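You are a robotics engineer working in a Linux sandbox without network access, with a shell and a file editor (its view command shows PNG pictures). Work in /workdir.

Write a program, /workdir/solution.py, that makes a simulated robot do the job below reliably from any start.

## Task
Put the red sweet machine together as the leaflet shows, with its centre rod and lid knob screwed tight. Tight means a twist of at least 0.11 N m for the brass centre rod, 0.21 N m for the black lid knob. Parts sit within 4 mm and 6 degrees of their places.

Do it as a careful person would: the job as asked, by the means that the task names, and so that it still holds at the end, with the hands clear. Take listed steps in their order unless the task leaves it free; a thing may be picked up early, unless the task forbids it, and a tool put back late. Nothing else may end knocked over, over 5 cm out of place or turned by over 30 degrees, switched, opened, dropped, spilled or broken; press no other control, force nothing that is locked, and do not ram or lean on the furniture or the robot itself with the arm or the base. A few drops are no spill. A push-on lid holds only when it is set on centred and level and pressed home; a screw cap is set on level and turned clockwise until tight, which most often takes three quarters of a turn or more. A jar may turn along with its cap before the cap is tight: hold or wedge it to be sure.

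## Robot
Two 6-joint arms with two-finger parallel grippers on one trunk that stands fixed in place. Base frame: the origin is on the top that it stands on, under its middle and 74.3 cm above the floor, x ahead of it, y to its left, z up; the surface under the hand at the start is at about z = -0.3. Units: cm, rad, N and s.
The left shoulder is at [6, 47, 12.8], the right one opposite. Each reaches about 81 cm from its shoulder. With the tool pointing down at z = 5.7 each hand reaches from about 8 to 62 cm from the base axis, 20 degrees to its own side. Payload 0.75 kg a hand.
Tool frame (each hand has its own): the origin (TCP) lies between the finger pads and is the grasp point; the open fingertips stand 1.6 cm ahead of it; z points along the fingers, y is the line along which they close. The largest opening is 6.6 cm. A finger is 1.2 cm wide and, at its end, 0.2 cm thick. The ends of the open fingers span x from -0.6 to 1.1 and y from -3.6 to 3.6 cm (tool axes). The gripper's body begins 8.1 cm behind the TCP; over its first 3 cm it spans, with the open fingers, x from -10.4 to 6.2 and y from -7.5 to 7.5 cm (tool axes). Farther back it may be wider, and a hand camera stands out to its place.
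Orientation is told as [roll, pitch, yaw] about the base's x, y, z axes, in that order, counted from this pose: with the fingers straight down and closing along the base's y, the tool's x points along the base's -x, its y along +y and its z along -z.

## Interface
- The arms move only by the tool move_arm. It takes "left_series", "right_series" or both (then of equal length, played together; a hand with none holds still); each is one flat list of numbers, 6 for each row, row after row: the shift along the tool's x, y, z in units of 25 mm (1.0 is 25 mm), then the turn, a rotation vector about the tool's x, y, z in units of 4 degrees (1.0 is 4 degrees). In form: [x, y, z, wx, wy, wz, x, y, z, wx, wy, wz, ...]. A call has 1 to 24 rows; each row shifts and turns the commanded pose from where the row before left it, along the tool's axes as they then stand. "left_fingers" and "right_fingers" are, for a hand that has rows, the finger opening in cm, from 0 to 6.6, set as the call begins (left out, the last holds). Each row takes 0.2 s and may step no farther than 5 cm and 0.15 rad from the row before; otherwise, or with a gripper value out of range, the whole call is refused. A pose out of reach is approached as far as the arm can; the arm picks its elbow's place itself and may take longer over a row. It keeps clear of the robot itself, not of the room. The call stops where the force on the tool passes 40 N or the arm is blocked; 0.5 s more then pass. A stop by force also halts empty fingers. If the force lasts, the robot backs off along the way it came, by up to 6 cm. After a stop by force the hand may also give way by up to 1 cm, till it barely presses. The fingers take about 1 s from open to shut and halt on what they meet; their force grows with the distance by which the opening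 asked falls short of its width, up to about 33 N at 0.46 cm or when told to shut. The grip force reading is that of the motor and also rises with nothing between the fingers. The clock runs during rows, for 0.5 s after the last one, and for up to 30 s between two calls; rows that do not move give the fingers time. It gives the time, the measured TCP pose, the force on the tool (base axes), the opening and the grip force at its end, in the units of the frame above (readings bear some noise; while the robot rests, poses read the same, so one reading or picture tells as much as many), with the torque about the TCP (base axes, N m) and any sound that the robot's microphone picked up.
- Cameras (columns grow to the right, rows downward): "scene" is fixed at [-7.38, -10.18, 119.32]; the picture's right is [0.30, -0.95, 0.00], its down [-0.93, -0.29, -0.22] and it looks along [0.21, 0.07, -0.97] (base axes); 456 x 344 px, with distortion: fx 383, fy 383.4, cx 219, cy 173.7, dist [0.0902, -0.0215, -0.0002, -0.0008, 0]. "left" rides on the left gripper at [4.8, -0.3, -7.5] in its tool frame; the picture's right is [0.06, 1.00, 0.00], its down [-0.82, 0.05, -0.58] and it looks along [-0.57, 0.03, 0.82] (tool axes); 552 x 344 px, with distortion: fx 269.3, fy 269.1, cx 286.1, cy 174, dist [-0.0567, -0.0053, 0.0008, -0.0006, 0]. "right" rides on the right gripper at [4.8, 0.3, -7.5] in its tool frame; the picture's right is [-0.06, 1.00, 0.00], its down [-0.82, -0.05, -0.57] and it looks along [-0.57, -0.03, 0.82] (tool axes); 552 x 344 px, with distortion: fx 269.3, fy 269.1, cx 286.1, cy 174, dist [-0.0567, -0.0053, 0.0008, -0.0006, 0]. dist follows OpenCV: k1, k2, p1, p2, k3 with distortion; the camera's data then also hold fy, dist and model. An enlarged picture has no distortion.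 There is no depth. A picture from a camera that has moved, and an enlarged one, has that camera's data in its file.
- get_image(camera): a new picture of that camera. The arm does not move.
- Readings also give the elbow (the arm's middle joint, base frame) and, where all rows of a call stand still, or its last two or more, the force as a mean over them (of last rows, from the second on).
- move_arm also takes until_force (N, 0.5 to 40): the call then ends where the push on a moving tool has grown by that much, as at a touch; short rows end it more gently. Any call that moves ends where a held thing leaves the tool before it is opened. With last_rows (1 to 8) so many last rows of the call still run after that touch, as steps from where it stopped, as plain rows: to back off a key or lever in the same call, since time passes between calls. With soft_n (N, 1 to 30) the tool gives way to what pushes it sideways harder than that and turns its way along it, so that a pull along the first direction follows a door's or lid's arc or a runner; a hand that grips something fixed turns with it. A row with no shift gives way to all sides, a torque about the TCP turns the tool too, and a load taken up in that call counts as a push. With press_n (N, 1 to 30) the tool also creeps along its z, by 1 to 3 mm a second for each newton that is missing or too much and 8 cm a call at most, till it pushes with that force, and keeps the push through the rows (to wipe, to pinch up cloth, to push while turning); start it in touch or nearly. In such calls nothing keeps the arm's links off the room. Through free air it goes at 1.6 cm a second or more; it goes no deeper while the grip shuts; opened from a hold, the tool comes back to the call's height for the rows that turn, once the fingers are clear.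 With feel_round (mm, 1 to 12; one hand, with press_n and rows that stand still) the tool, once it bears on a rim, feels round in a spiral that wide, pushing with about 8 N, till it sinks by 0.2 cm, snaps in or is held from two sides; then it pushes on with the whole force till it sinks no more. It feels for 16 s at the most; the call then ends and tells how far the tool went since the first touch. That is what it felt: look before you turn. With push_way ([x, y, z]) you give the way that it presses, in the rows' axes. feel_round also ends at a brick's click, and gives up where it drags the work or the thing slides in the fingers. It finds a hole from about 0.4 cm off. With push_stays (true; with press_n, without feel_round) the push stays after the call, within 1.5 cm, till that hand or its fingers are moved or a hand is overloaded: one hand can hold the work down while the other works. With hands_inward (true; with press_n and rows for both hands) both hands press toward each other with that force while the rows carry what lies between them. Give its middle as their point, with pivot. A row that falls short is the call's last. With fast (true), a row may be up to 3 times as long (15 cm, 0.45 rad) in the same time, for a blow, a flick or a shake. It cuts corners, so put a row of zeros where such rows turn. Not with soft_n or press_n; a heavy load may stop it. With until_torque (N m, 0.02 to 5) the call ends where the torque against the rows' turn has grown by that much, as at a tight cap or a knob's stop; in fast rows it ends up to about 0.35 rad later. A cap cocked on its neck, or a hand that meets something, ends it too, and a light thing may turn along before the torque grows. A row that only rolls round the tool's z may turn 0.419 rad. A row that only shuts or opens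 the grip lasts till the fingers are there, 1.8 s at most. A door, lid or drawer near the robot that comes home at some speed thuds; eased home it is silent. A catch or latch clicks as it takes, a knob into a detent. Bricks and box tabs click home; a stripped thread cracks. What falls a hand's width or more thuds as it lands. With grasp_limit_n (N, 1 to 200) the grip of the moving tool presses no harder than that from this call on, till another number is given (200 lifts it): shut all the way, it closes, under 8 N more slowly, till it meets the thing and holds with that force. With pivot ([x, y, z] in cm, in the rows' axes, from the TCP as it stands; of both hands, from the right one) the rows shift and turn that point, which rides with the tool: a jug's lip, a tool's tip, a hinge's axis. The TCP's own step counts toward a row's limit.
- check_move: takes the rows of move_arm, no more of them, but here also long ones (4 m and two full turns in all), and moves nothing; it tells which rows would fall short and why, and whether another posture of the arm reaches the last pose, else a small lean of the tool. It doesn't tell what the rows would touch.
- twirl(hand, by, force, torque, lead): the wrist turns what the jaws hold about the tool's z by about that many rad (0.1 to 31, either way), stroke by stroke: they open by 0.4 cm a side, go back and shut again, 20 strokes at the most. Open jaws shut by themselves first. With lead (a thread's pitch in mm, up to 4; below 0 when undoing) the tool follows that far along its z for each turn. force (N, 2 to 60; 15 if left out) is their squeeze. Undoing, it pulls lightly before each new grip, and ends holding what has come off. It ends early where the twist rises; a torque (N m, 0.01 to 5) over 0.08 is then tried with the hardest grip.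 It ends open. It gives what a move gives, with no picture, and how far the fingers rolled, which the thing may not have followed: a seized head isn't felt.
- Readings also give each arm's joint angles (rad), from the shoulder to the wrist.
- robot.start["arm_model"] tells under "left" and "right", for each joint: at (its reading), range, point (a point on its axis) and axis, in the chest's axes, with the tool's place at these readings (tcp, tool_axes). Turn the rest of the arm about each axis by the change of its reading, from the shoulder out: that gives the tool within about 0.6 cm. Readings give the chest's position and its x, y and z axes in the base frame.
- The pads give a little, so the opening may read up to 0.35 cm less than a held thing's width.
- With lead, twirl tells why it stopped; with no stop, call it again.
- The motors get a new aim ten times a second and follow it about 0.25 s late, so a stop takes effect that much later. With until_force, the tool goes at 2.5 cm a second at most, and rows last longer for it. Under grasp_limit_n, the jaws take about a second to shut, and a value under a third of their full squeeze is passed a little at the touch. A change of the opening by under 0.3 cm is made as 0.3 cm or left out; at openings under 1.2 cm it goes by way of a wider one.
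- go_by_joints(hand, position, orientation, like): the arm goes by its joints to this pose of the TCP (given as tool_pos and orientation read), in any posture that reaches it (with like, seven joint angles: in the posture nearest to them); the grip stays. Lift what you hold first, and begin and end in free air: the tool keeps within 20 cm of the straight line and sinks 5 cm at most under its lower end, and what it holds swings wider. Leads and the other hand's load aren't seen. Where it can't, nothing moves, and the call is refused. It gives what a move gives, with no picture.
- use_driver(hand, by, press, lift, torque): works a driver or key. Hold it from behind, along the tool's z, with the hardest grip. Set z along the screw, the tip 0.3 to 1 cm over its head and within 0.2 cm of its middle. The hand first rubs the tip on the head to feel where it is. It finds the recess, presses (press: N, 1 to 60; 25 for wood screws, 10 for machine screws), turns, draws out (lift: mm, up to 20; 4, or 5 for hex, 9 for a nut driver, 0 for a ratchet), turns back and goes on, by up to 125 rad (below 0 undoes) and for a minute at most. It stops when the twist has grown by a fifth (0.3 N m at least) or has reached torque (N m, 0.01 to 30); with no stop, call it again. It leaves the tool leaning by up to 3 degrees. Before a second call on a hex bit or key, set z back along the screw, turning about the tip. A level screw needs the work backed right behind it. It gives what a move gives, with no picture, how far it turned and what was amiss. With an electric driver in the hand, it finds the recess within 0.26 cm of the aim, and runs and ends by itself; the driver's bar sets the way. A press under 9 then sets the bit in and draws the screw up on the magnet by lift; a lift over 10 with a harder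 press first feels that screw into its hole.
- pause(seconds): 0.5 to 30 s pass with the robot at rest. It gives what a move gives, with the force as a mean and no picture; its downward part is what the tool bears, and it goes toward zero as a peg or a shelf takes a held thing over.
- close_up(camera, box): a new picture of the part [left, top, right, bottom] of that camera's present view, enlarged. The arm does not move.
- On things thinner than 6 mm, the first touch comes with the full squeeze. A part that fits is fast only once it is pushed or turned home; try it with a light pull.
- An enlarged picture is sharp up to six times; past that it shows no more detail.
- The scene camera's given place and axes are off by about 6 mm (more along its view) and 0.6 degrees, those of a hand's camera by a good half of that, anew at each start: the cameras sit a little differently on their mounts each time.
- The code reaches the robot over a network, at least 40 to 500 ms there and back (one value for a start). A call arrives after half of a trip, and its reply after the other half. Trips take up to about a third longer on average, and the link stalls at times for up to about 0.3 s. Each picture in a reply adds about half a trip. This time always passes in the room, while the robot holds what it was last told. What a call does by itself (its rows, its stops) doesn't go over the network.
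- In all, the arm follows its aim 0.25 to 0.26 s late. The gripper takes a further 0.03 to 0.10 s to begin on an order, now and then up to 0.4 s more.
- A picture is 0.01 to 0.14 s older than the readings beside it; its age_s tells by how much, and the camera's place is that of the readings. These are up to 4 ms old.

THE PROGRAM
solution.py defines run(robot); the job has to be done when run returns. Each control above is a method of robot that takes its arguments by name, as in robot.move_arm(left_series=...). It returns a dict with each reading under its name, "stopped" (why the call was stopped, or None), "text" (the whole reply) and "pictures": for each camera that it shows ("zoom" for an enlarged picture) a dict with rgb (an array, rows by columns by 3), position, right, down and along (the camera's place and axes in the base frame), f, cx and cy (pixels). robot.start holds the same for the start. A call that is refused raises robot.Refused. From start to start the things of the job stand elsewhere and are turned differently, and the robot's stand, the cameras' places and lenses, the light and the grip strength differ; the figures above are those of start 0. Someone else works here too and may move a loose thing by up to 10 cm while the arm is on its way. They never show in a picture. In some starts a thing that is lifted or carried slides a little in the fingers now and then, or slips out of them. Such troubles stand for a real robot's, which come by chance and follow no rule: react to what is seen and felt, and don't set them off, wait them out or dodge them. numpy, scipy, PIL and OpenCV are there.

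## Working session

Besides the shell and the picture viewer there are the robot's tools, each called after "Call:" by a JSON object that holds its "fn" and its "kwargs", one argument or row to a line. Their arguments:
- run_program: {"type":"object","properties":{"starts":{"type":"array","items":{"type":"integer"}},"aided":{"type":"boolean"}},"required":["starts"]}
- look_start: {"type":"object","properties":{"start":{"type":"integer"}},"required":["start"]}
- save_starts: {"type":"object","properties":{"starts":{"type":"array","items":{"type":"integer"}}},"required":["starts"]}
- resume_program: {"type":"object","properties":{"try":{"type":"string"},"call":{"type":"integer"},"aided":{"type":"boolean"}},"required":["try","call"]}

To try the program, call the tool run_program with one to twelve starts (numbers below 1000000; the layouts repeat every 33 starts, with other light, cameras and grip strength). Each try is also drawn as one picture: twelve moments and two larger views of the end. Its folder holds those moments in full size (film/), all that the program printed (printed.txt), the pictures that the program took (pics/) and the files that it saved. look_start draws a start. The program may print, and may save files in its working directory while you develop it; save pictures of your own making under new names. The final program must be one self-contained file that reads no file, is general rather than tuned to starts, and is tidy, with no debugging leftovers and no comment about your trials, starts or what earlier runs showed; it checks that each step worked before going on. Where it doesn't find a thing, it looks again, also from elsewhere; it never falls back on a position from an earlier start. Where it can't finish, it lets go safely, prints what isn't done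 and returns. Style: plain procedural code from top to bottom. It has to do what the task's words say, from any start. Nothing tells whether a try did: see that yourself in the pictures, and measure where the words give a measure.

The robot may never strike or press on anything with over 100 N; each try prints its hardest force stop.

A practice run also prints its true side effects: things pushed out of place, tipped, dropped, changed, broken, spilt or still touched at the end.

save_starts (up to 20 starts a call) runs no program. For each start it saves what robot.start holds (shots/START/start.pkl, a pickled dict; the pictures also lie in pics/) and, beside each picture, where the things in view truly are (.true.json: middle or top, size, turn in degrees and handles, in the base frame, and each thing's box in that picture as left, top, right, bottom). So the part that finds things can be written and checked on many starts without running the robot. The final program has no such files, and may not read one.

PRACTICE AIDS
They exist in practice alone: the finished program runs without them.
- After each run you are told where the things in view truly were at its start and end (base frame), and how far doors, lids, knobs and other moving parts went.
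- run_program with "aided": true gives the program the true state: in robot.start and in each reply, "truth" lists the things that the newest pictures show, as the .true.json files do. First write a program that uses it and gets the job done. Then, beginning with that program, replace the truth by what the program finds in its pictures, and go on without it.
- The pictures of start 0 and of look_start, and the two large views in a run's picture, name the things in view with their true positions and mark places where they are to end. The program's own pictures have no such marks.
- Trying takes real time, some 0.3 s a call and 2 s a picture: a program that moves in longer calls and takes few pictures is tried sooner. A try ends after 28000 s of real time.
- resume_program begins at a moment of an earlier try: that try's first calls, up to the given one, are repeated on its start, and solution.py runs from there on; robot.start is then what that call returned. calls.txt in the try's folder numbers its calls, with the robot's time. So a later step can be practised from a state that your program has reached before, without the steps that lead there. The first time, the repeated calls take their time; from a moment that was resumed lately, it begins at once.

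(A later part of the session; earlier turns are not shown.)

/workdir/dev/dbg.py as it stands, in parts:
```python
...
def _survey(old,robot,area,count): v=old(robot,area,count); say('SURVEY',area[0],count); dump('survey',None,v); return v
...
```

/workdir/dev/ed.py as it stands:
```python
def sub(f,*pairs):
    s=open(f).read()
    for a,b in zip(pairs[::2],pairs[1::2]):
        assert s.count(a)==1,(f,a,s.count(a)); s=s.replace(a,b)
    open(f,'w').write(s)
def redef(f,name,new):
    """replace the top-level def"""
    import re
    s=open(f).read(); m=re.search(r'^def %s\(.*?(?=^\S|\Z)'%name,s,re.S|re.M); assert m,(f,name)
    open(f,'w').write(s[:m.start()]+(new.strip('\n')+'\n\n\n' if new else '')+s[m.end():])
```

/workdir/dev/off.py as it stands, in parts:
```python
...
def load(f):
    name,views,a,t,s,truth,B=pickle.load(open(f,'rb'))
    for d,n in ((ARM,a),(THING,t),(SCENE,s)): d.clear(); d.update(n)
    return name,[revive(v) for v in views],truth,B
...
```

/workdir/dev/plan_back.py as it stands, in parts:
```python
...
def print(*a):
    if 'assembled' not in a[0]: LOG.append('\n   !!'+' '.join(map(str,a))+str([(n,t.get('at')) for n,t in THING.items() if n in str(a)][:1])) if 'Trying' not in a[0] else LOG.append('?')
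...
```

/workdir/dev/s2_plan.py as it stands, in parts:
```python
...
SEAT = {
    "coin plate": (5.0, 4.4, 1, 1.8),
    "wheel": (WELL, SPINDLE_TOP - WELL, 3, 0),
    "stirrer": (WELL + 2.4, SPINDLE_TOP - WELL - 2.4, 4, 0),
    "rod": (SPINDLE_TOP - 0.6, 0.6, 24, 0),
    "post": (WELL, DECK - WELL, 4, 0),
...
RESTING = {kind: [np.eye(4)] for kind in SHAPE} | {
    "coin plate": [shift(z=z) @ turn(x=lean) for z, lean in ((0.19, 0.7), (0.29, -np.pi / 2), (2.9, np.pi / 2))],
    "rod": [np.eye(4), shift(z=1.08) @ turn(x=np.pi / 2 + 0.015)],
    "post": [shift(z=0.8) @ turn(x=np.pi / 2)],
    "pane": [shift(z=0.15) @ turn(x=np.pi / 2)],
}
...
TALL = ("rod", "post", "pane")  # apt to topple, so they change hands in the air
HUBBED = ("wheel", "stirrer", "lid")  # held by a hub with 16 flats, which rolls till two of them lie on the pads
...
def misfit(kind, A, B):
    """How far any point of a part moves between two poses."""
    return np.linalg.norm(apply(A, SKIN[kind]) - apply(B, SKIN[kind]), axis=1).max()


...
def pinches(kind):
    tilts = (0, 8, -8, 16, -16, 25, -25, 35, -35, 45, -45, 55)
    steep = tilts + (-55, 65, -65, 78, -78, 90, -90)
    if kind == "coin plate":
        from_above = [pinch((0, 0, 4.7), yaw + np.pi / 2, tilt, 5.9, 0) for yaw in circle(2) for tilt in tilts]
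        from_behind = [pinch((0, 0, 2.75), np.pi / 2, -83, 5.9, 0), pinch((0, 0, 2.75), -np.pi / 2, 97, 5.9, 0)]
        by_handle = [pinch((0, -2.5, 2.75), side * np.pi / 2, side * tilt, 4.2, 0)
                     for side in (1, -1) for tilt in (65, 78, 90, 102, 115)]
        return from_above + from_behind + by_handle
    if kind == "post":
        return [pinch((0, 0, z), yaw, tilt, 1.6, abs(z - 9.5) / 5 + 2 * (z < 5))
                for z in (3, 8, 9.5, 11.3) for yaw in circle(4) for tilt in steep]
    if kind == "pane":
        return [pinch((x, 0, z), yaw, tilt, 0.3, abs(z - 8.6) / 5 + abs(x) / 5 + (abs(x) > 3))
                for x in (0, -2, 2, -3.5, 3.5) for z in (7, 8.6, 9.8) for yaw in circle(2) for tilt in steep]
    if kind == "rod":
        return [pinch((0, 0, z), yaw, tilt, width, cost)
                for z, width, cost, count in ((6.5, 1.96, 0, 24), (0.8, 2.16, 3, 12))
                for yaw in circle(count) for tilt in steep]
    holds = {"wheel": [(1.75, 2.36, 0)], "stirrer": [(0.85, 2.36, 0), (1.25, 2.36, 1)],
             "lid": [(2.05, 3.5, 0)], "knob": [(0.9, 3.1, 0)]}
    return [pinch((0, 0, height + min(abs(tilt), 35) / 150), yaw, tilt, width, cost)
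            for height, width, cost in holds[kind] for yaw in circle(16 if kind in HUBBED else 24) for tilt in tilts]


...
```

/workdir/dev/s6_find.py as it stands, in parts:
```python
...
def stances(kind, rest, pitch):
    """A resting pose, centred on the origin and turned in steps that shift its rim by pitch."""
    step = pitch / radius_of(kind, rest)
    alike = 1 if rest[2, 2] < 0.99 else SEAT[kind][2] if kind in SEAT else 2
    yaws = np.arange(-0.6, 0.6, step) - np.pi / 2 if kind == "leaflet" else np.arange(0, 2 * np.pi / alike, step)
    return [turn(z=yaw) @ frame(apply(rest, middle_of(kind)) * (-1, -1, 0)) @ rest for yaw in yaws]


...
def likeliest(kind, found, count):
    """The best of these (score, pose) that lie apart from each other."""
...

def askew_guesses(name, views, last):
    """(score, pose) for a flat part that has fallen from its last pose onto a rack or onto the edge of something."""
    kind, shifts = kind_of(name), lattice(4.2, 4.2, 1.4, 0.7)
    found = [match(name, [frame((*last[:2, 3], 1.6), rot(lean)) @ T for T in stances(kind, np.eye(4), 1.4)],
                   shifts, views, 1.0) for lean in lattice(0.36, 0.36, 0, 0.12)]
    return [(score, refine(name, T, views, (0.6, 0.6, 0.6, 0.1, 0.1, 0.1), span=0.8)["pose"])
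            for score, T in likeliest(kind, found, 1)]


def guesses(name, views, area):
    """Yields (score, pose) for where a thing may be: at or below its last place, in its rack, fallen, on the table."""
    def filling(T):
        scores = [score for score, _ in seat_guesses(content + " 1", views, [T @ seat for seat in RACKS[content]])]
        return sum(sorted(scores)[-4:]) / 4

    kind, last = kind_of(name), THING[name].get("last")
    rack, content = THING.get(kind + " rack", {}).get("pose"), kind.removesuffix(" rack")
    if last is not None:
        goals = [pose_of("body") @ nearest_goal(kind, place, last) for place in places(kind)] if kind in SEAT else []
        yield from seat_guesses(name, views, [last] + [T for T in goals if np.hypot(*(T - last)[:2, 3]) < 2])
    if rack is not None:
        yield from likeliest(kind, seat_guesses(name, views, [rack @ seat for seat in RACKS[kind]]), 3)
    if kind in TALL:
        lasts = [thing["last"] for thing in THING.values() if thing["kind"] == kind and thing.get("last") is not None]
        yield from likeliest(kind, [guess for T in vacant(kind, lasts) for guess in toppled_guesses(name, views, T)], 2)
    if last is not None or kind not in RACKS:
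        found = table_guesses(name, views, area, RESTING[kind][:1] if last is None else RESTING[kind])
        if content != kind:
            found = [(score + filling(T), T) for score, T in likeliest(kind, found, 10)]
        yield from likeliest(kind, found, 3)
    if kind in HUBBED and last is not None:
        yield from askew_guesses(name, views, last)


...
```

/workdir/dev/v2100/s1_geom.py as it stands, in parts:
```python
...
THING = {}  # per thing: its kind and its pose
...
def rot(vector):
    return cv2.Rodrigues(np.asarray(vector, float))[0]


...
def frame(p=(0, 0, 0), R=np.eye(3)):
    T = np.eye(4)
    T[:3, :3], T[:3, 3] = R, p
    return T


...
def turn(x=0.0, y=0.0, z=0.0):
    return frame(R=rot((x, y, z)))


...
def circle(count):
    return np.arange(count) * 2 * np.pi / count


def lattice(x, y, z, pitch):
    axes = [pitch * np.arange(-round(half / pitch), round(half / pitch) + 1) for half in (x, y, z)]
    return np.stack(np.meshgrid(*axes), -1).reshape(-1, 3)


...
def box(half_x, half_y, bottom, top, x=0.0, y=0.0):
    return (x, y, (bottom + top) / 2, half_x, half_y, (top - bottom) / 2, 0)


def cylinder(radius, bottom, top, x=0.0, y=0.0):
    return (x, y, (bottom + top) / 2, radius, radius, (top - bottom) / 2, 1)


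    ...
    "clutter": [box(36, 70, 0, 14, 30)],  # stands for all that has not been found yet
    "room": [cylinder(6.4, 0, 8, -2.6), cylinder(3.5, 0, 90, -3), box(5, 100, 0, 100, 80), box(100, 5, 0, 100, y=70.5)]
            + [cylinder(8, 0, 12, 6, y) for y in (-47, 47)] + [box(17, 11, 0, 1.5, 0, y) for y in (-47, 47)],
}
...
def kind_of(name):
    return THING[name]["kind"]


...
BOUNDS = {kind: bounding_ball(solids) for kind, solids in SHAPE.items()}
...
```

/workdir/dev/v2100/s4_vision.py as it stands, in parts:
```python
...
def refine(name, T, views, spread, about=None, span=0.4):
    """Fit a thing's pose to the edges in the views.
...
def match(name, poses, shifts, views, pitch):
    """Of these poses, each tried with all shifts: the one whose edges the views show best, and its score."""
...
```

Call:
{"fn": "run_program", "kwargs": {
  "starts": [0,1,2,3,7,12,15,20],
  "aided": true
}}

```text
start 0: the program ran to its end; ended at 606 s after 198 calls; force stops 0; side effects: none; picture: runs/043_start0/film.png
truly, at the start (base frame, cm): red sweet machine body middle [25.3, -2.2, 6.6], turned -178.0 degrees; grooved corner post middle [32.2, -17.2, 6.7], turned -94.0 degrees; grooved corner post middle [38.9, -17.6, 6.7], turned -94.0 degrees; grooved corner post middle [31.7, -24.2, 6.7], turned -94.0 degrees; grooved corner post middle [38.4, -24.6, 6.7], turned -94.0 degrees; yellow-edged window pane middle [26.4, 32.6, 5.8], turned -103.0 degrees; yellow-edged window pane middle [31.3, 31.5, 5.8], turned -103.0 degrees; yellow-edged window pane middle [36.5, 30.3, 5.8], turned -103.0 degrees; yellow-edged window pane middle [41.4, 29.2, 5.8], turned -103.0 degrees; coin plate middle [9.8, -14.0, 1.2], turned 86.0 degrees; white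 dispensing wheel middle [11.1, 9.2, 0.9], turned -13.0 degrees; blue stirrer middle [38.8, 15.3, 0.4], turned -58.0 degrees; square red lid middle [37.4, -45.2, 1.1], turned 159.0 degrees; brass centre rod middle [38.7, 0.4, 5.7], turned -116.0 degrees; black lid knob middle [34.0, -32.9, 0.6], turned -126.0 degrees; holed post rack middle [31.5, -20.6, 0.7], turned -94.0 degrees
truly, at the end (base frame, cm): red sweet machine body middle [25.3, -2.2, 6.6], turned -178.0 degrees; grooved corner post middle [32.2, -17.2, 6.7], turned -94.0 degrees; grooved corner post middle [38.9, -17.6, 6.7], turned -94.0 degrees; grooved corner post middle [31.7, -24.2, 6.7], turned -94.0 degrees; grooved corner post middle [38.4, -24.6, 6.7], turned -94.0 degrees; yellow-edged window pane middle [26.4, 32.6, 5.8], turned -103.0 degrees; yellow-edged window pane middle [31.3, 31.5, 5.8], turned -103.0 degrees; yellow-edged window pane middle [36.5, 30.3, 5.8], turned -103.0 degrees; yellow-edged window pane middle [41.4, 29.2, 5.8], turned -103.0 degrees; coin plate middle [5.3, -25.4, 1.3], turned 60.0 degrees; white dispensing wheel middle [11.1, 9.2, 0.9], turned -13.0 degrees; blue stirrer middle [38.8, 15.3, 0.4], turned -58.0 degrees; square red lid middle [37.4, -45.2, 1.1], turned 159.0 degrees; brass centre rod middle [38.7, 0.4, 5.7], turned -116.0 degrees; black lid knob middle [34.0, -32.9, 0.6], turned -126.0 degrees; slotted pane rack middle [33.9, 30.9, 1.0], turned -103.0 degrees
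[195] PLATE FAILED the left arm stopped: it fell short of its aim
(old,robot,*a): DBG.update(ready=len(a)>1,screwing=None); old(robot,*a); checkpoint(a[1] if len(a)>1 else 'bearings')
  File "solution.py", line 1985, in persist
    if step(robot, *details):
  File "solution.py", line 2202, in take
    if not b: raise RuntimeError('no grasp')
RuntimeError: no grasp

start 1: the program ran to its end; ended at 950 s after 335 calls; force stops 0; side effects: none; picture: runs/043_start1/film.png
truly, at the start (base frame, cm): red sweet machine body middle [37.6, 14.9, 5.9], turned 94.0 degrees; grooved corner post middle [37.4, -12.1, 6.1], turned -91.0 degrees; grooved corner post middle [44.1, -12.2, 6.1], turned -91.0 degrees; grooved corner post middle [37.3, -19.1, 6.1], turned -91.0 degrees; grooved corner post middle [44.0, -19.2, 6.1], turned -91.0 degrees; yellow-edged window pane middle [28.8, 38.0, 5.1], turned -115.0 degrees; yellow-edged window pane middle [33.3, 35.9, 5.1], turned -115.0 degrees; yellow-edged window pane middle [38.2, 33.6, 5.1], turned -115.0 degrees; yellow-edged window pane middle [42.8, 31.5, 5.1], turned -115.0 degrees; coin plate middle [28.5, 2.0, 0.5], turned 123.0 degrees; white dispensing wheel middle [15.4, 0.1, 0.3], turned 108.0 degrees; blue stirrer middle [2.4, 16.4, -0.2], turned 95.0 degrees; square red lid middle [34.1, -41.6, 0.5], turned 46.0 degrees; brass centre rod middle [47.7, 0.4, 5.1], turned -82.0 degrees; black lid knob middle [19.5, 13.0, 0.0], turned -146.0 degrees; holed post rack middle [36.9, -15.6, 0.1], turned -91.0 degrees
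truly, at the end (base frame, cm): red sweet machine body middle [37.6, 14.9, 5.9], turned 94.0 degrees; grooved corner post middle [37.4, -12.1, 6.1], turned -91.0 degrees; grooved corner post middle [44.1, -12.2, 6.1], turned -91.0 degrees; grooved corner post middle [37.3, -19.1, 6.1], turned -91.0 degrees; grooved corner post middle [44.0, -19.2, 6.1], turned -91.0 degrees; yellow-edged window pane middle [28.8, 38.0, 5.1], turned -115.0 degrees; yellow-edged window pane middle [33.3, 35.9, 5.1], turned -115.0 degrees; yellow-edged window pane middle [38.2, 33.6, 5.1], turned -115.0 degrees; yellow-edged window pane middle [42.8, 31.5, 5.1], turned -115.0 degrees; coin plate middle [8.1, -17.9, 0.5], turned 0.0 degrees; white dispensing wheel middle [15.4, 0.0, 0.3], turned 108.0 degrees; blue stirrer middle [2.4, 16.4, -0.2], turned 95.0 degrees; square red lid middle [22.9, -6.9, 2.0], turned -60.0 degrees; brass centre rod middle [47.7, 0.4, 5.1], turned -82.0 degrees; black lid knob middle [19.5, 13.0, 0.0], turned -146.0 degrees; slotted pane rack middle [35.8, 34.8, 0.4], turned -115.0 degrees
[168] PLATE FAILED nowhere to drop
[238] lid found (26.52 -9.67 1.40|-9.1 -1.3 74.5)
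[299] lid found (22.88 -6.86 1.51|-4.6 -1.1 30.0)
[335] lid put back

start 2: the program ran to its end; ended at 1313 s after 426 calls; force stops 0; side effects: none; picture: runs/043_start2/film.png
truly, at the start (base frame, cm): red sweet machine body middle [22.7, 3.1, 6.5], turned -79.0 degrees; grooved corner post middle [28.6, -15.6, 6.6], turned -94.0 degrees; grooved corner post middle [35.3, -16.1, 6.6], turned -94.0 degrees; grooved corner post middle [28.1, -22.6, 6.6], turned -94.0 degrees; grooved corner post middle [34.7, -23.1, 6.6], turned -94.0 degrees; yellow-edged window pane middle [30.3, 31.4, 5.7], turned -87.0 degrees; yellow-edged window pane middle [35.3, 31.6, 5.7], turned -87.0 degrees; yellow-edged window pane middle [40.7, 31.9, 5.7], turned -87.0 degrees; yellow-edged window pane middle [45.7, 32.2, 5.7], turned -87.0 degrees; coin plate middle [45.9, -10.4, 1.1], turned -43.0 degrees; white dispensing wheel middle [14.6, 20.9, 0.8], turned 75.0 degrees; blue stirrer middle [41.6, 7.9, 0.3], turned -105.0 degrees; square red lid middle [24.8, -38.0, 1.0], turned 143.0 degrees; brass centre rod middle [45.1, -2.7, 5.6], turned -87.0 degrees; black lid knob middle [48.9, -20.8, 0.5], turned -161.0 degrees; holed post rack middle [27.8, -19.0, 0.6], turned -94.0 degrees
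truly, at the end (base frame, cm): red sweet machine body middle [22.7, 3.1, 6.5], turned -79.0 degrees; grooved corner post middle [28.6, -15.6, 6.6], turned -94.0 degrees; grooved corner post middle [35.3, -16.1, 6.6], turned -94.0 degrees; grooved corner post middle [28.1, -22.6, 6.6], turned -94.0 degrees; grooved corner post middle [34.8, -23.1, 6.6], turned -94.0 degrees; yellow-edged window pane middle [30.3, 31.4, 5.7], turned -87.0 degrees; yellow-edged window pane middle [35.3, 31.6, 5.7], turned -87.0 degrees; yellow-edged window pane middle [40.7, 31.9, 5.7], turned -87.0 degrees; yellow-edged window pane middle [45.7, 32.2, 5.7], turned -87.0 degrees; coin plate middle [16.1, 1.8, 7.4], turned -79.0 degrees; white dispensing wheel middle [14.6, 20.9, 0.8], turned 75.0 degrees; blue stirrer middle [41.6, 7.9, 0.3], turned -105.0 degrees; square red lid middle [19.2, -27.8, 2.3], turned -177.0 degrees; brass centre rod middle [45.1, -2.7, 5.6], turned -87.0 degrees; black lid knob middle [48.9, -20.8, 0.5], turned -161.0 degrees; slotted pane rack middle [38.0, 31.8, 0.9], turned -87.0 degrees
[279] plate fitted
[342] lid found (16.45 -16.51 1.46|-5.0 -7.9 30.9)
[400] lid found (19.57 -27.56 1.27|7.6 -3.4 4.2)
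[426] lid put back

start 3: the program ran to its end; ended at 790 s after 299 calls; force stops 0; side effects: vendor lid is still touched; picture: runs/043_start3/film.png
truly, at the start (base frame, cm): red sweet machine body middle [23.5, -14.3, 6.5], turned -101.0 degrees; grooved corner post middle [27.8, -32.9, 6.7], turned -84.0 degrees; grooved corner post middle [34.5, -32.3, 6.7], turned -84.0 degrees; grooved corner post middle [28.5, -39.9, 6.7], turned -84.0 degrees; grooved corner post middle [35.2, -39.2, 6.7], turned -84.0 degrees; yellow-edged window pane middle [14.5, 17.3, 5.7], turned -90.0 degrees; yellow-edged window pane middle [19.5, 17.3, 5.7], turned -90.0 degrees; yellow-edged window pane middle [24.9, 17.3, 5.7], turned -90.0 degrees; yellow-edged window pane middle [29.9, 17.3, 5.7], turned -90.0 degrees; coin plate middle [41.1, -10.4, 1.1], turned 69.0 degrees; white dispensing wheel middle [20.6, 1.4, 0.9], turned -84.0 degrees; blue stirrer middle [47.4, 5.8, 0.4], turned 69.0 degrees; square red lid middle [24.8, -56.1, 1.1], turned -116.0 degrees; black lid knob middle [51.6, -33.9, 0.6], turned -25.0 degrees; holed post rack middle [27.6, -36.4, 0.7], turned -84.0 degrees; slotted pane rack middle [22.2, 17.3, 1.0], turned -90.0 degrees
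truly, at the end (base frame, cm): red sweet machine body middle [23.5, -14.3, 6.5], turned -101.0 degrees; grooved corner post middle [27.8, -32.9, 6.7], turned -84.0 degrees; grooved corner post middle [34.5, -32.3, 6.7], turned -84.0 degrees; grooved corner post middle [28.5, -39.9, 6.7], turned -84.0 degrees; grooved corner post middle [35.2, -39.2, 6.7], turned -84.0 degrees; yellow-edged window pane middle [14.5, 17.3, 5.7], turned -90.0 degrees; yellow-edged window pane middle [19.5, 17.3, 5.7], turned -90.0 degrees; yellow-edged window pane middle [24.9, 17.3, 5.7], turned -90.0 degrees; yellow-edged window pane middle [29.9, 17.3, 5.7], turned -90.0 degrees; coin plate middle [16.9, -12.9, 7.4], turned -101.0 degrees; white dispensing wheel middle [20.6, 1.4, 0.9], turned -84.0 degrees; blue stirrer middle [47.4, 5.8, 0.4], turned 69.0 degrees; square red lid middle [24.6, -56.0, 4.0], turned -116.0 degrees; brass centre rod middle [50.0, -16.7, 5.7], turned -71.0 degrees; black lid knob middle [51.6, -33.9, 0.6], turned -25.0 degrees; holed post rack middle [27.6, -36.4, 0.7], turned -84.0 degrees
[281] plate fitted
st):
  File "solution.py", line 2221, in run
    try: test(Spy(robot))
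  File "solution.py", line 2218, in test
    drop_at(robot,n,poses); print('lid found',six(pose_of(n)))
  File "solution.py", line 2193, in drop_at
    if not b: raise RuntimeError('nowhere to drop')
RuntimeError: nowhere to drop

start 7: the program ran to its end; ended at 875 s after 324 calls; force stops 0; side effects: none; picture: runs/043_start7/film.png
truly, at the start (base frame, cm): red sweet machine body middle [23.4, -8.4, 6.6], turned -87.0 degrees; grooved corner post middle [36.9, -29.7, 6.7], turned -92.0 degrees; grooved corner post middle [43.6, -29.9, 6.7], turned -92.0 degrees; grooved corner post middle [36.8, -36.7, 6.7], turned -92.0 degrees; grooved corner post middle [43.5, -36.9, 6.7], turned -92.0 degrees; yellow-edged window pane middle [17.3, 22.7, 5.8], turned -104.0 degrees; yellow-edged window pane middle [22.1, 21.5, 5.8], turned -104.0 degrees; yellow-edged window pane middle [27.4, 20.3, 5.8], turned -104.0 degrees; yellow-edged window pane middle [32.3, 19.1, 5.8], turned -104.0 degrees; coin plate middle [36.9, -7.0, 1.2], turned -84.0 degrees; white dispensing wheel middle [30.8, 7.1, 0.9], turned -90.0 degrees; blue stirrer middle [44.1, 6.8, 0.4], turned -161.0 degrees; square red lid middle [24.5, -49.9, 1.1], turned 76.0 degrees; brass centre rod middle [32.2, -23.2, 5.7], turned -60.0 degrees; black lid knob middle [3.6, -16.7, 0.6], turned -143.0 degrees; holed post rack middle [36.3, -33.2, 0.7], turned -92.0 degrees
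truly, at the end (base frame, cm): red sweet machine body middle [23.4, -8.4, 6.6], turned -87.0 degrees; grooved corner post middle [36.9, -29.7, 6.7], turned -92.0 degrees; grooved corner post middle [43.6, -29.9, 6.7], turned -92.0 degrees; grooved corner post middle [36.8, -36.7, 6.7], turned -92.0 degrees; grooved corner post middle [43.5, -36.9, 6.7], turned -92.0 degrees; yellow-edged window pane middle [17.3, 22.7, 5.8], turned -104.0 degrees; yellow-edged window pane middle [22.1, 21.5, 5.8], turned -104.0 degrees; yellow-edged window pane middle [27.4, 20.3, 5.8], turned -104.0 degrees; yellow-edged window pane middle [32.3, 19.1, 5.8], turned -104.0 degrees; coin plate middle [36.3, -9.5, 1.5], turned -53.0 degrees; white dispensing wheel middle [30.8, 7.1, 0.9], turned -90.0 degrees; blue stirrer middle [44.1, 6.8, 0.4], turned -161.0 degrees; square red lid middle [24.8, -26.8, 2.1], turned -47.0 degrees; brass centre rod middle [32.2, -23.2, 5.7], turned -60.0 degrees; black lid knob middle [3.6, -16.7, 0.6], turned -143.0 degrees; holed post rack middle [36.4, -33.2, 0.7], turned -92.0 degrees
[177] PLATE FAILED nowhere to drop
[178] The right hand isn't clear: the coin plate has slipped out of the fingers
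[240] lid found (27.23 -43.49 0.95|5.8 -7.7 73.7)
[295] lid found (24.51 -27.23 1.02|-8.4 -3.3 42.6)
[324] lid put back

start 12: the program ran to its end; ended at 1099 s after 415 calls; force stops 0; side effects: none; picture: runs/043_start12/film.png
truly, at the start (base frame, cm): red sweet machine body middle [25.7, 13.4, 6.2], turned -97.0 degrees; grooved corner post middle [34.9, -11.4, 6.4], turned -98.0 degrees; grooved corner post middle [41.6, -12.4, 6.4], turned -98.0 degrees; grooved corner post middle [33.9, -18.3, 6.4], turned -98.0 degrees; grooved corner post middle [40.5, -19.3, 6.4], turned -98.0 degrees; yellow-edged window pane middle [26.1, 33.1, 5.4], turned -104.0 degrees; yellow-edged window pane middle [30.9, 31.8, 5.4], turned -104.0 degrees; yellow-edged window pane middle [36.1, 30.5, 5.4], turned -104.0 degrees; yellow-edged window pane middle [41.0, 29.2, 5.4], turned -104.0 degrees; coin plate middle [6.5, 10.4, 0.8], turned 149.0 degrees; white dispensing wheel middle [43.2, 13.8, 0.6], turned -8.0 degrees; blue stirrer middle [3.1, 26.4, 0.1], turned 110.0 degrees; square red lid middle [7.0, -27.7, 0.8], turned 174.0 degrees; brass centre rod middle [31.1, -3.2, 5.4], turned -60.0 degrees; black lid knob middle [35.3, -30.2, 0.3], turned -110.0 degrees; holed post rack middle [33.9, -14.8, 0.4], turned -98.0 degrees
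truly, at the end (base frame, cm): red sweet machine body middle [25.7, 13.4, 6.2], turned -97.0 degrees; grooved corner post middle [34.9, -11.4, 6.4], turned -98.0 degrees; grooved corner post middle [41.6, -12.4, 6.4], turned -98.0 degrees; grooved corner post middle [33.9, -18.3, 6.4], turned -98.0 degrees; grooved corner post middle [40.5, -19.3, 6.4], turned -98.0 degrees; yellow-edged window pane middle [26.1, 33.1, 5.4], turned -104.0 degrees; yellow-edged window pane middle [30.9, 31.8, 5.4], turned -104.0 degrees; yellow-edged window pane middle [36.1, 30.5, 5.4], turned -104.0 degrees; yellow-edged window pane middle [41.0, 29.2, 5.4], turned -104.0 degrees; coin plate middle [19.1, 14.2, 7.1], turned -97.0 degrees; white dispensing wheel middle [43.2, 13.8, 0.6], turned -8.0 degrees; blue stirrer middle [3.1, 26.4, 0.1], turned 110.0 degrees; square red lid middle [21.8, -10.7, 2.2], turned -164.0 degrees; brass centre rod middle [31.1, -3.2, 5.4], turned -60.0 degrees; black lid knob middle [35.3, -30.2, 0.3], turned -110.0 degrees; slotted pane rack middle [33.5, 31.1, 0.7], turned -104.0 degrees
[267] plate fitted
[325] lid found (23.33 -19.58 1.06|4.0 -8.0 26.5)
[383] lid found (21.90 -10.91 1.38|-4.8 -7.3 15.4)
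[415] lid put back

start 15: the program ran to its end; ended at 921 s after 344 calls; force stops 0; side effects: none; picture: runs/043_start15/film.png
truly, at the start (base frame, cm): red sweet machine body middle [28.7, 10.0, 6.6], turned -88.0 degrees; grooved corner post middle [32.1, -8.2, 6.7], turned -86.0 degrees; grooved corner post middle [38.8, -7.8, 6.7], turned -86.0 degrees; grooved corner post middle [32.6, -15.2, 6.7], turned -86.0 degrees; grooved corner post middle [39.3, -14.7, 6.7], turned -86.0 degrees; yellow-edged window pane middle [30.9, 35.7, 5.8], turned -82.0 degrees; yellow-edged window pane middle [35.8, 36.4, 5.8], turned -82.0 degrees; yellow-edged window pane middle [41.2, 37.2, 5.8], turned -82.0 degrees; yellow-edged window pane middle [46.1, 37.9, 5.8], turned -82.0 degrees; coin plate middle [10.3, -2.8, 1.2], turned -68.0 degrees; white dispensing wheel middle [19.5, 24.5, 0.9], turned -87.0 degrees; blue stirrer middle [10.1, 9.7, 0.4], turned -175.0 degrees; square red lid middle [32.2, -31.2, 1.1], turned -87.0 degrees; brass centre rod middle [45.2, 9.2, 5.7], turned -73.0 degrees; black lid knob middle [44.3, 1.8, 0.6], turned -137.0 degrees; holed post rack middle [31.9, -11.7, 0.7], turned -86.0 degrees
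truly, at the end (base frame, cm): red sweet machine body middle [28.7, 10.0, 6.6], turned -88.0 degrees; grooved corner post middle [32.1, -8.2, 6.7], turned -86.0 degrees; grooved corner post middle [38.8, -7.8, 6.7], turned -86.0 degrees; grooved corner post middle [32.6, -15.2, 6.7], turned -86.0 degrees; grooved corner post middle [39.3, -14.7, 6.7], turned -86.0 degrees; yellow-edged window pane middle [30.9, 35.7, 5.8], turned -82.0 degrees; yellow-edged window pane middle [35.8, 36.4, 5.8], turned -82.0 degrees; yellow-edged window pane middle [41.2, 37.2, 5.8], turned -82.0 degrees; yellow-edged window pane middle [46.1, 37.9, 5.8], turned -82.0 degrees; coin plate middle [10.3, -3.0, 1.2], turned -69.0 degrees; white dispensing wheel middle [19.5, 24.5, 0.9], turned -87.0 degrees; blue stirrer middle [10.1, 9.7, 0.4], turned -175.0 degrees; square red lid middle [19.2, -20.3, 2.2], turned -155.0 degrees; brass centre rod middle [45.2, 9.2, 5.7], turned -73.0 degrees; black lid knob middle [44.3, 1.8, 0.6], turned -137.0 degrees; slotted pane rack middle [38.5, 36.8, 1.0], turned -82.0 degrees
[180] PLATE FAILED nowhere to drop
[262] lid found (19.49 -13.09 1.46|-2.4 -9.3 44.1)
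[318] lid found (19.09 -20.29 0.98|2.5 -8.1 24.2)
[344] lid put back

start 20: the program ran to its end; ended at 1233 s after 464 calls; force stops 0; side effects: none; picture: runs/043_start20/film.png
truly, at the start (base frame, cm): red sweet machine body middle [26.0, 1.6, 6.4], turned -90.0 degrees; grooved corner post middle [41.2, -16.7, 6.6], turned -108.0 degrees; grooved corner post middle [47.6, -18.7, 6.6], turned -108.0 degrees; grooved corner post middle [39.1, -23.4, 6.6], turned -108.0 degrees; grooved corner post middle [45.4, -25.4, 6.6], turned -108.0 degrees; yellow-edged window pane middle [23.3, 31.0, 5.6], turned -87.0 degrees; yellow-edged window pane middle [28.3, 31.2, 5.6], turned -87.0 degrees; yellow-edged window pane middle [33.7, 31.5, 5.6], turned -87.0 degrees; yellow-edged window pane middle [38.7, 31.8, 5.6], turned -87.0 degrees; coin plate middle [2.7, -17.5, 1.0], turned -2.0 degrees; white dispensing wheel middle [10.7, 18.8, 0.8], turned -15.0 degrees; blue stirrer middle [28.6, 18.2, 0.3], turned -79.0 degrees; square red lid middle [36.8, -39.8, 1.0], turned -167.0 degrees; brass centre rod middle [39.6, -4.9, 5.6], turned -86.0 degrees; black lid knob middle [48.1, 1.7, 0.5], turned -119.0 degrees; holed post rack middle [39.6, -19.9, 0.6], turned -108.0 degrees
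truly, at the end (base frame, cm): red sweet machine body middle [26.0, 1.6, 6.4], turned -90.0 degrees; grooved corner post middle [41.2, -16.7, 6.6], turned -108.0 degrees; grooved corner post middle [47.6, -18.7, 6.6], turned -108.0 degrees; grooved corner post middle [39.1, -23.3, 6.6], turned -108.0 degrees; grooved corner post middle [45.5, -25.4, 6.6], turned -107.0 degrees; yellow-edged window pane middle [23.3, 31.0, 5.6], turned -87.0 degrees; yellow-edged window pane middle [28.3, 31.2, 5.6], turned -87.0 degrees; yellow-edged window pane middle [33.7, 31.5, 5.6], turned -87.0 degrees; yellow-edged window pane middle [38.7, 31.8, 5.6], turned -87.0 degrees; coin plate middle [19.3, 1.6, 7.3], turned -90.0 degrees; white dispensing wheel middle [10.7, 18.8, 0.8], turned -15.0 degrees; blue stirrer middle [28.6, 18.2, 0.3], turned -79.0 degrees; square red lid middle [25.1, -17.5, 2.3], turned -59.0 degrees; brass centre rod middle [39.6, -4.9, 5.6], turned -86.0 degrees; black lid knob middle [48.1, 1.7, 0.5], turned -119.0 degrees; slotted pane rack middle [31.0, 31.4, 0.9], turned -87.0 degrees
[179] Trying again: the coin plate has slipped out of the fingers
[323] plate fitted
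[381] lid found (26.73 -16.91 1.01|-7.4 -6.3 78.4)
[434] lid found (25.64 -17.98 1.33|-4.1 -7.2 30.5)
[464] lid put back
```

```bash
cd /workdir; for s in 0 2 3 12 20; do echo "== $s"; sed -n '/DROPPED coin/,/plate fitted\|PLATE FAILED/p' runs/043_start$s/log.txt | grep -v "calib\|settled" | sed -E 's/( (co|bo):[0-9.]+\/[0-9]+){4,}( co:[0-9.]+\/[0-9]+)/\3/' | cut -c1-170; done; tail -4 runs/043_start0/motion.txt | cut -c1-220; grep -n "^19[0-6] " runs/043_start0/motion.txt | cut -c1-200; sed -n 190,198p runs/043_start0/calls.txt | cut -c1-200
```

```text
== 0
[184] DROPPED coin plate (6.22 -27.42 1.13|-31.2 -18.1 57.8)
[195] PRINT PLATE FAILED the left arm stopped: it fell short of its aim
== 2
[177] DROPPED coin plate (41.33 -28.77 0.92|-2.5 51.2 -166.6)
[195] SURVEY [ 41. -30.   0.] 3
[195] guess coin plate 0.16@3.5
[199]   confirm coin plate False co:0.00/0 off 3.79
[199] guess coin plate 0.30@0.3
[204]   confirm coin plate True co:0.65/47 off 0.48
[204] FOUND coin plate (41.29 -30.01 0.29|-9.6 122.6 -122.4) TRUE [39.08  9.65  1.55] yaw -92 tilt 90  err [0.01 0.33 0.04]
[204] PICK coin plate right tilt 65 [ 0.   -2.5   2.75]
[206] look coin plate co:0.84/73 (-0.01 0.01 0.08|-0.5 0.3 -0.4) TRUE [39.08  9.65  1.55] yaw -92 tilt 90  err [0.09 0.34 0.03]
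[209] look coin plate co:0.97/60 (0.02 -0.05 -0.01|-0.0 -0.2 0.1) TRUE [39.08  9.65  1.55] yaw -92 tilt 90  err [0.08 0.32 0.08]
[213]   width 3.94
[216] PICK coin plate left tilt 0 [0.  0.  4.7]
[218] look coin plate co:0.92/94 (-0.07 -0.06 -0.12|0.2 -0.1 0.3) TRUE [-8.84 12.55 21.35] yaw 79 tilt 0  err [ 0.03 -0.09 -0.07]
[221] look coin plate co:0.99/75 (0.02 0.06 -0.04|0.2 0.3 -0.2) TRUE [-8.84 12.55 21.35] yaw 79 tilt 0  err [-0.02 -0.06 -0.11]
[228]   width 5.88
[247] hold coin plate co:0.80/169 (0.06 -0.06 0.11|-0.7 -0.7 0.3) TRUE [-0.1  -8.51 14.85] yaw 0 tilt 1  err [0.04 0.04 0.01]
[269]   low (9 -30 6.13|2)(-2 -34 5.58|2)(-4 -33 5.29|2)(5 -32 5.19|2)(-10 -11 4.79|1)(-10 -3 4.76|0)(-14 -3 4.54|0)(-14 -3 4.54|0)(-1 0 4.58|1)(5 0 4.55|0)(23 2 4.56|2)(
[279] inspect coin plate bo:0.98/224 bo:0.95/230 co:0.93/91 (-0.03 -0.08 -1.86|1.5 -0.5 -0.1) TRUE [ 0.02 -8.43  7.75] yaw 0 tilt 1  err [ 0.03  0.01 -0.05]
[279]   off goal (0.05 0.04 -0.02|1.2 0.0 0.1)
[279] CHECKPOINT coin plate t=0 real=965
[279] PRINT plate fitted
== 3
[198] DROPPED coin plate (38.80 -2.03 1.50|-31.9 -16.6 54.8)
[216] SURVEY [38. -1.  0.] 3
[216] guess coin plate 0.12@3.1
[221]   confirm coin plate False co:0.30/30 off 2.84
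[221] guess coin plate 0.35@0.2
[225]   confirm coin plate True co:0.79/78 off 0.09
[225] FOUND coin plate (37.49 -2.70 0.26|-82.3 -41.6 42.7) TRUE [-14.68   7.26   1.65] yaw 155 tilt 90  err [-0.07 -0.1  -0.05]
[225] PICK coin plate right tilt 65 [ 0.   -2.5   2.75]
[227] look coin plate co:0.93/64 (-0.03 -0.01 -0.10|0.1 0.4 -0.4) TRUE [-14.68   7.26   1.65] yaw 155 tilt 90  err [-0.01 -0.02 -0.04]
[231] look coin plate co:1.00/62 (0.01 0.02 -0.00|0.0 -0.2 -0.2) TRUE [-14.68   7.26   1.65] yaw 155 tilt 90  err [-0.01 -0.02 -0.06]
[237]   width 3.95
[251] hold coin plate co:0.76/176 (-0.09 -0.09 -0.03|-1.2 -0.4 -0.5) TRUE [-0.19 -8.56 14.75] yaw -1 tilt 1  err [ 0.05  0.07 -0.  ]
[270]   low (3 -29 6.22|2)(-3 -33 5.93|2)(2 -29 5.52|2)(3 -28 5.24|2)(0 -31 4.96|2)(-7 -7 4.77|2)(-2 -2 4.73|2)(1 -3 4.63|2)(-2 2 4.34|3)(-1 4 4.23|3)(-1 4 3.94|1)(0 7 3.
[281] inspect coin plate bo:0.93/203 bo:0.94/225 co:0.84/97 (-0.02 -0.10 -1.89|1.5 -0.5 -0.0) TRUE [-0.11 -8.45  7.75] yaw 0 tilt 2  err [ 0.05  0.   -0.03]
[281]   off goal (-0.05 0.02 0.01|1.5 -0.2 -0.1)
[281] CHECKPOINT coin plate t=0 real=863
[281] PRINT plate fitted
== 12
[182] DROPPED coin plate (8.39 14.19 0.79|-1.4 -52.6 168.6)
[200] SURVEY [ 8. 13.  0.] 3
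[200] guess coin plate 0.11@1.5
[205]   confirm coin plate False co:0.25/15 off 1.95
[205] guess coin plate 0.32@0.3
[209]   confirm coin plate True co:0.93/75 off 0.16
[209] FOUND coin plate (7.89 14.90 0.33|-1.2 -127.3 127.0) TRUE [  3.36 -19.22   1.65] yaw -83 tilt 90  err [ 0.13  0.04 -0.02]
[209] PICK coin plate left tilt 65 [ 0.   -2.5   2.75]
[211] look coin plate co:0.69/55 (-0.02 -0.02 -0.03|-0.8 0.0 -0.0) TRUE [  3.36 -19.22   1.65] yaw -83 tilt 90  err [0.1  0.06 0.01]
[214] look coin plate co:0.89/55 (0.07 0.13 0.07|0.8 0.1 -1.0) TRUE [  3.36 -19.22   1.65] yaw -83 tilt 90  err [ 0.18 -0.   -0.13]
[219]   width 3.95
[234] hold coin plate co:0.85/199 (0.01 -0.08 -0.04|0.1 -0.4 0.9) TRUE [-0.16 -8.57 14.45] yaw 1 tilt 0  err [ 0.06 -0.08 -0.05]
[256]   low (-10 -35 6.13|1)(0 -36 5.81|2)(11 -39 5.51|1)(8 -29 5.26|2)(-3 -13 4.98|3)(8 -5 4.73|2)(-2 -3 4.66|2)(-8 4 4.51|2)(-8 4 4.47|2)(-8 3 4.48|2)(-8 3 4.47|0)(-8 3
[267] inspect coin plate bo:0.92/217 bo:0.93/211 co:0.78/93 (-0.03 -0.07 -1.93|2.0 0.6 0.2) TRUE [ 0.01 -8.35  7.75] yaw 0 tilt 2  err [ 0.02 -0.06 -0.05]
[267]   off goal (-0.01 0.08 0.00|2.0 0.7 0.3)
[267] CHECKPOINT coin plate t=0 real=811
[267] PRINT plate fitted
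== 20
[224] DROPPED coin plate (7.12 -13.01 1.83|-23.5 31.8 -103.7)
[241] SURVEY [  8. -13.   0.] 3
[241] guess coin plate 0.13@3.3
[245]   confirm coin plate False co:0.17/12 off 3.26
[245] guess coin plate 0.30@0.3
[251]   confirm coin plate True co:0.82/78 off 0.10
[251] FOUND coin plate (8.28 -12.64 0.24|-56.5 86.0 -86.1) TRUE [ 15.1  -17.4    1.65] yaw -23 tilt 90  err [-0.07  0.05 -0.09]
[251] PICK coin plate right tilt -65 [ 0.   -2.5   2.75]
[253] look coin plate co:0.96/77 (0.11 0.08 -0.05|0.2 0.1 0.0) TRUE [ 15.1  -17.4    1.65] yaw -23 tilt 90  err [ 0.   -0.03 -0.17]
[256] look coin plate co:0.97/66 (-0.09 -0.09 0.02|-0.1 -0.1 1.5) TRUE [ 15.1  -17.4    1.65] yaw -23 tilt 90  err [-0.07  0.02 -0.08]
[260]   width 3.98
[263] PICK coin plate left tilt 0 [0.  0.  4.7]
[265] look coin plate co:0.91/93 (0.07 0.02 -0.16|-0.7 0.4 -1.7) TRUE [-13.8   -0.6   21.35] yaw 119 tilt 1  err [ 0.02 -0.03 -0.06]
[268] look coin plate co:0.95/80 (0.02 0.03 0.01|0.0 0.1 -0.4) TRUE [-13.8   -0.6   21.35] yaw 119 tilt 1  err [-0.02 -0.03 -0.06]
[278]   width 5.89
[295] hold coin plate co:0.79/173 (0.03 0.02 -0.18|2.2 -0.1 -0.3) TRUE [-0.   -8.5  14.15] yaw -1 tilt 3  err [ 0.04 -0.    0.03]
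[313]   low (1 -40 6.14|4)(0 -31 5.77|1)(1 -28 5.48|3)(-2 -33 5.05|2)(-2 -10 4.96|2)(0 -2 4.73|2)(0 0 4.55|2)(-6 -4 4.18|2)(-4 0 4.01|1)(-2 -1 3.91|2)(-3 -1 3.75|2)(-1 -1
[323] inspect coin plate bo:0.95/225 bo:0.92/229 co:0.89/90 (0.13 -0.02 -1.62|0.3 -0.2 0.4) TRUE [-0.   -8.4   7.75] yaw 0 tilt 0  err [ 0.07 -0.03 -0.05]
[323]   off goal (0.06 -0.02 -0.04|0.5 0.1 -0.0)
[323] CHECKPOINT coin plate t=0 real=972
[323] PRINT plate fitted
187 1 0 0 -0.0026 -0.5595 1.5344 0.0027 1.9512 0.0027 -0.0002 -0.5531 1.5502 -0.0002 1.9482 0.002 2.0612 0.2377 2.0617 -0.4355 1.6487 -0.335 -1.0 -1.0 -1.0 1.0 1.0 1.0 1.0 0.7 -4.9 -0.06 -0.2 -0.03
189 0 0 0 -1.2094 0.4413 0.944 -0.4205 1.6141 -0.1571 -1.2094 0.4423 0.9648 -0.4168 1.6162 -0.157 0.0089 -0.5526 1.5503 -0.0001 1.9529 -0.0 -1.0 1.0 -1.0 -1.0 -1.0 -1.0 -4.7 13.5 -5.1 0.09 -0.05 -0.04
192 0 0 0 -1.3946 0.5349 0.7385 0.0384 1.4141 2.4257 -1.393 0.5362 0.7658 0.04 1.4137 2.423 -1.2094 0.4423 0.9648 -0.4168 1.6162 -0.157 -1.0 1.0 -1.0 1.0 -1.0 1.0 -3.0 15.0 -7.0 0.24 0.1 -0.02
198 0 0 0 0.001 -0.5551 1.5447 -0.0009 1.9538 0.0033 0.0018 -0.5428 1.5428 -0.0022 1.9527 0.003 -2.1162 0.0483 1.2812 0.1223 1.3515 -0.6 1.0 -1.0 1.0 -1.0 1.0 1.0 4.2 -1.1 4.4 0.05 -0.3 0.04
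95:192 0 0 0 -1.3946 0.5349 0.7385 0.0384 1.4141 2.4257 -1.393 0.5362 0.7658 0.04 1.4137 2.423 -1.2094 0.4423 0.9648 -0.4168 1.6162 -0.157 -1.0 1.0 -1.0 1.0 -1.0 1.0 -3.0 15.0 -7.0 0.24 0.1 -0.02
190 573.4 s close_up
191 579.2 s move_arm
192 580.4 s move_arm
193 580.7 s close_up
194 592.0 s move_arm
195 596.6 s move_arm
196 598.3 s go_by_joints
197 604.0 s move_arm
198 605.6 s move_arm
```

View /workdir/runs/043_start0/film.png

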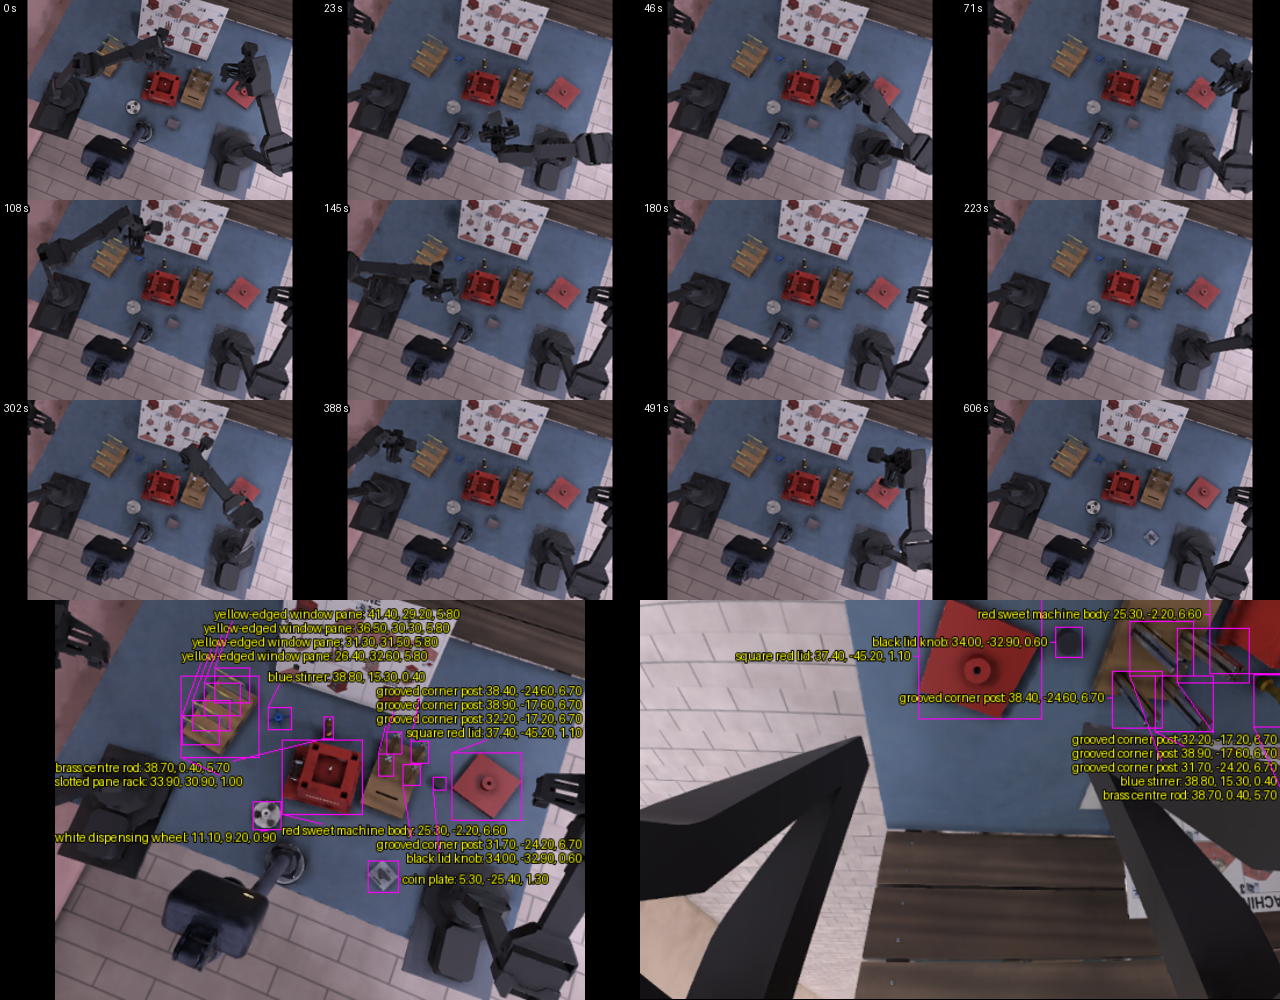

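```bash
cd /workdir/dev; python3 - <<'EOF'
import json,glob,numpy as np
P=np.array([json.load(open(f))['position'] for f in glob.glob('../shots/*/pics/000_scene.json')]); print(P.min(0),P.max(0),len(P))
EOF
cat > a.py <<'EOF'
from ed import *
sub('s2_plan.py','side * tilt, 4.2, 0)','side * tilt, 4, 0)')
sub('s1_geom.py','''    "room": [cylinder(6.4, 0, 8, -2.6), cylinder(3.5, 0, 90, -3), box(5, 100, 0, 100, 80), box(100, 5, 0, 100, y=70.5)]
''','''    "room": [cylinder(6.4, 0, 8, -2.6), cylinder(3.5, 0, 90, -3), box(20, 15, 0, 60, -30),
             box(5, 100, 0, 100, 80), box(100, 5, 0, 100, y=70.5)]
''')
redef('s6_find.py','askew_guesses','''
def askew_guesses(name, views, last):
    """(score, pose) for a squat part that has fallen from its last pose onto something, or onto its edge."""
    kind, shifts = kind_of(name), lattice(4.2, 4.2, 1.4, 0.7)
    poses = [T for rest in RESTING[kind] for T in stances(kind, rest, 1.4)]
    found = [match(name, [frame((*last[:2, 3], 1.6), rot(lean)) @ T for T in poses], shifts, views, 1.0)
             for lean in lattice(2, 2, 0, 1) / BOUNDS[kind][1]]
    return [(score, refine(name, T, views, (0.6, 0.6, 0.6, 0.1, 0.1, 0.1), span=0.8)["pose"])
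            for score, T in likeliest(kind, found, 1)]
''')
sub('s6_find.py','if kind in HUBBED and last is not None:','if kind in SEAT and kind not in TALL and last is not None:')
EOF
python3 a.py; cat > b.py <<'EOF'
exec(open('off.py').read())
import re
for f in sorted(glob.glob('../runs/043_*/d*_survey.pkl')):
    name,views,truth,B=load(f)
    if THING.get('lid',{}).get('last') is None: continue
    n=int(f[-15:-11]); L=[l for l in open(os.path.dirname(f)+'/log.txt') if 'FOUND lid' in l and int(l[1:l.index(']')])>n][0]
    v=np.array([float(x) for x in re.search(r'\((.*?)\)',L).group(1).replace('|',' ').split()]); F=frame(v[:3],rot(np.radians(v[3:])))
    t0=time.time(); (s,T),=askew_guesses('lid',views,THING['lid']['last'])
    print(f[8:-11],'%.0fs'%(time.time()-t0),round(s,2),round(min(misfit('lid',T@turn(z=a),F) for a in circle(4)),2),(T-F)[2,:].round(2),flush=True)
EOF
python3 b.py; grep -h "confirm lid True" ../runs/043_*/log.txt | cut -c1-160 | awk '{print $5,$6,$7,$(NF-2),$NF}' | tr '\n' ';'
```

```text
[ -79.32 -130.46   62.27] [ 12.1   66.79 147.59] 33
043_start1/d0217 14s 0.36 0.21 [-0.    0.    0.   -0.14]
043_start1/d0273 16s 0.34 0.1 [ 0.   -0.   -0.   -0.01]
043_start12/d0302 16s 0.34 0.26 [-0.   -0.    0.    0.18]
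043_start12/d0359 17s 0.37 0.12 [-0. -0.  0. -0.]
043_start15/d0237 15s 0.38 0.05 [-0.    0.    0.   -0.01]
043_start15/d0291 16s 0.37 0.14 [-0.   0.   0.   0.1]
043_start2/d0317 15s 0.36 0.12 [ 0.    0.   -0.    0.07]
043_start2/d0377 13s 0.31 0.18 [ 0.01  0.   -0.   -0.11]
043_start20/d0357 15s 0.37 0.12 [-0.01  0.    0.    0.04]
043_start20/d0412 16s 0.35 0.08 [-0.   -0.    0.    0.01]
043_start7/d0218 16s 0.35 0.08 [-0.    0.    0.    0.04]
043_start7/d0274 16s 0.35 0.08 [0.   0.   0.   0.03]
li:0.89/149 li:0.92/152 li:0.92/153 li:0.98/191 0.24;li:0.97/190 li:0.97/190 li:0.97/190 li:0.46/77 0.59;li:0.99/140 li:0.98/139 li:0.99/140 li:0.95/181 0.24;li:0.93/173 li:0.95/176 li:0.94/175 li:0.98/158 0.22;li:0.98/191 li:0.98/191 li:0.98/191 li:0.98/190 0.24;li:0.98/164 li:0.98/164 li:0.98/164 li:0.57/94 0.31;li:0.99/165 li:0.99/165 li:0.99/165 li:0.98/188 0.14;li:0.98/183 li:0.69/129 li:0.98/184 li:0.98/164 0.25;li:0.94/173 li:0.93/172 li:0.92/171 li:0.96/156 0.14;li:0.95/172 li:0.95/172 li:0.95/173 li:0.99/161 0.16;li:0.99/161 li:0.98/160 li:0.98/160 li:0.96/162 0.43;li:0.98/164 li:0.98/163 li:0.98/163 li:0.98/156 0.14;li:0.99/170 li:0.99/170 li:0.99/170 li:0.96/182 0.38;li:0.89/164 li:0.73/135 li:0.89/164 li:0.56/89 0.22;li:0.96/172 li:0.55/100 li:0.52/86 li:0.94/152 0.10;li:0.95/164 li:0.95/163 li:0.90/155 li:1.00/156 0.06;li:0.95/180 li:0.96/181 li:0.95/180 li:0.95/185 0.52;li:0.88/160 li:0.88/160 li:0.88/160 li:0.93/160 0.24;li:0.98/177 li:0.98/176 li:0.98/177 li:0.92/165 0.21;li:0.96/181 li:0.95/180 li:0.96/181 li:0.94/178 0.05;
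```

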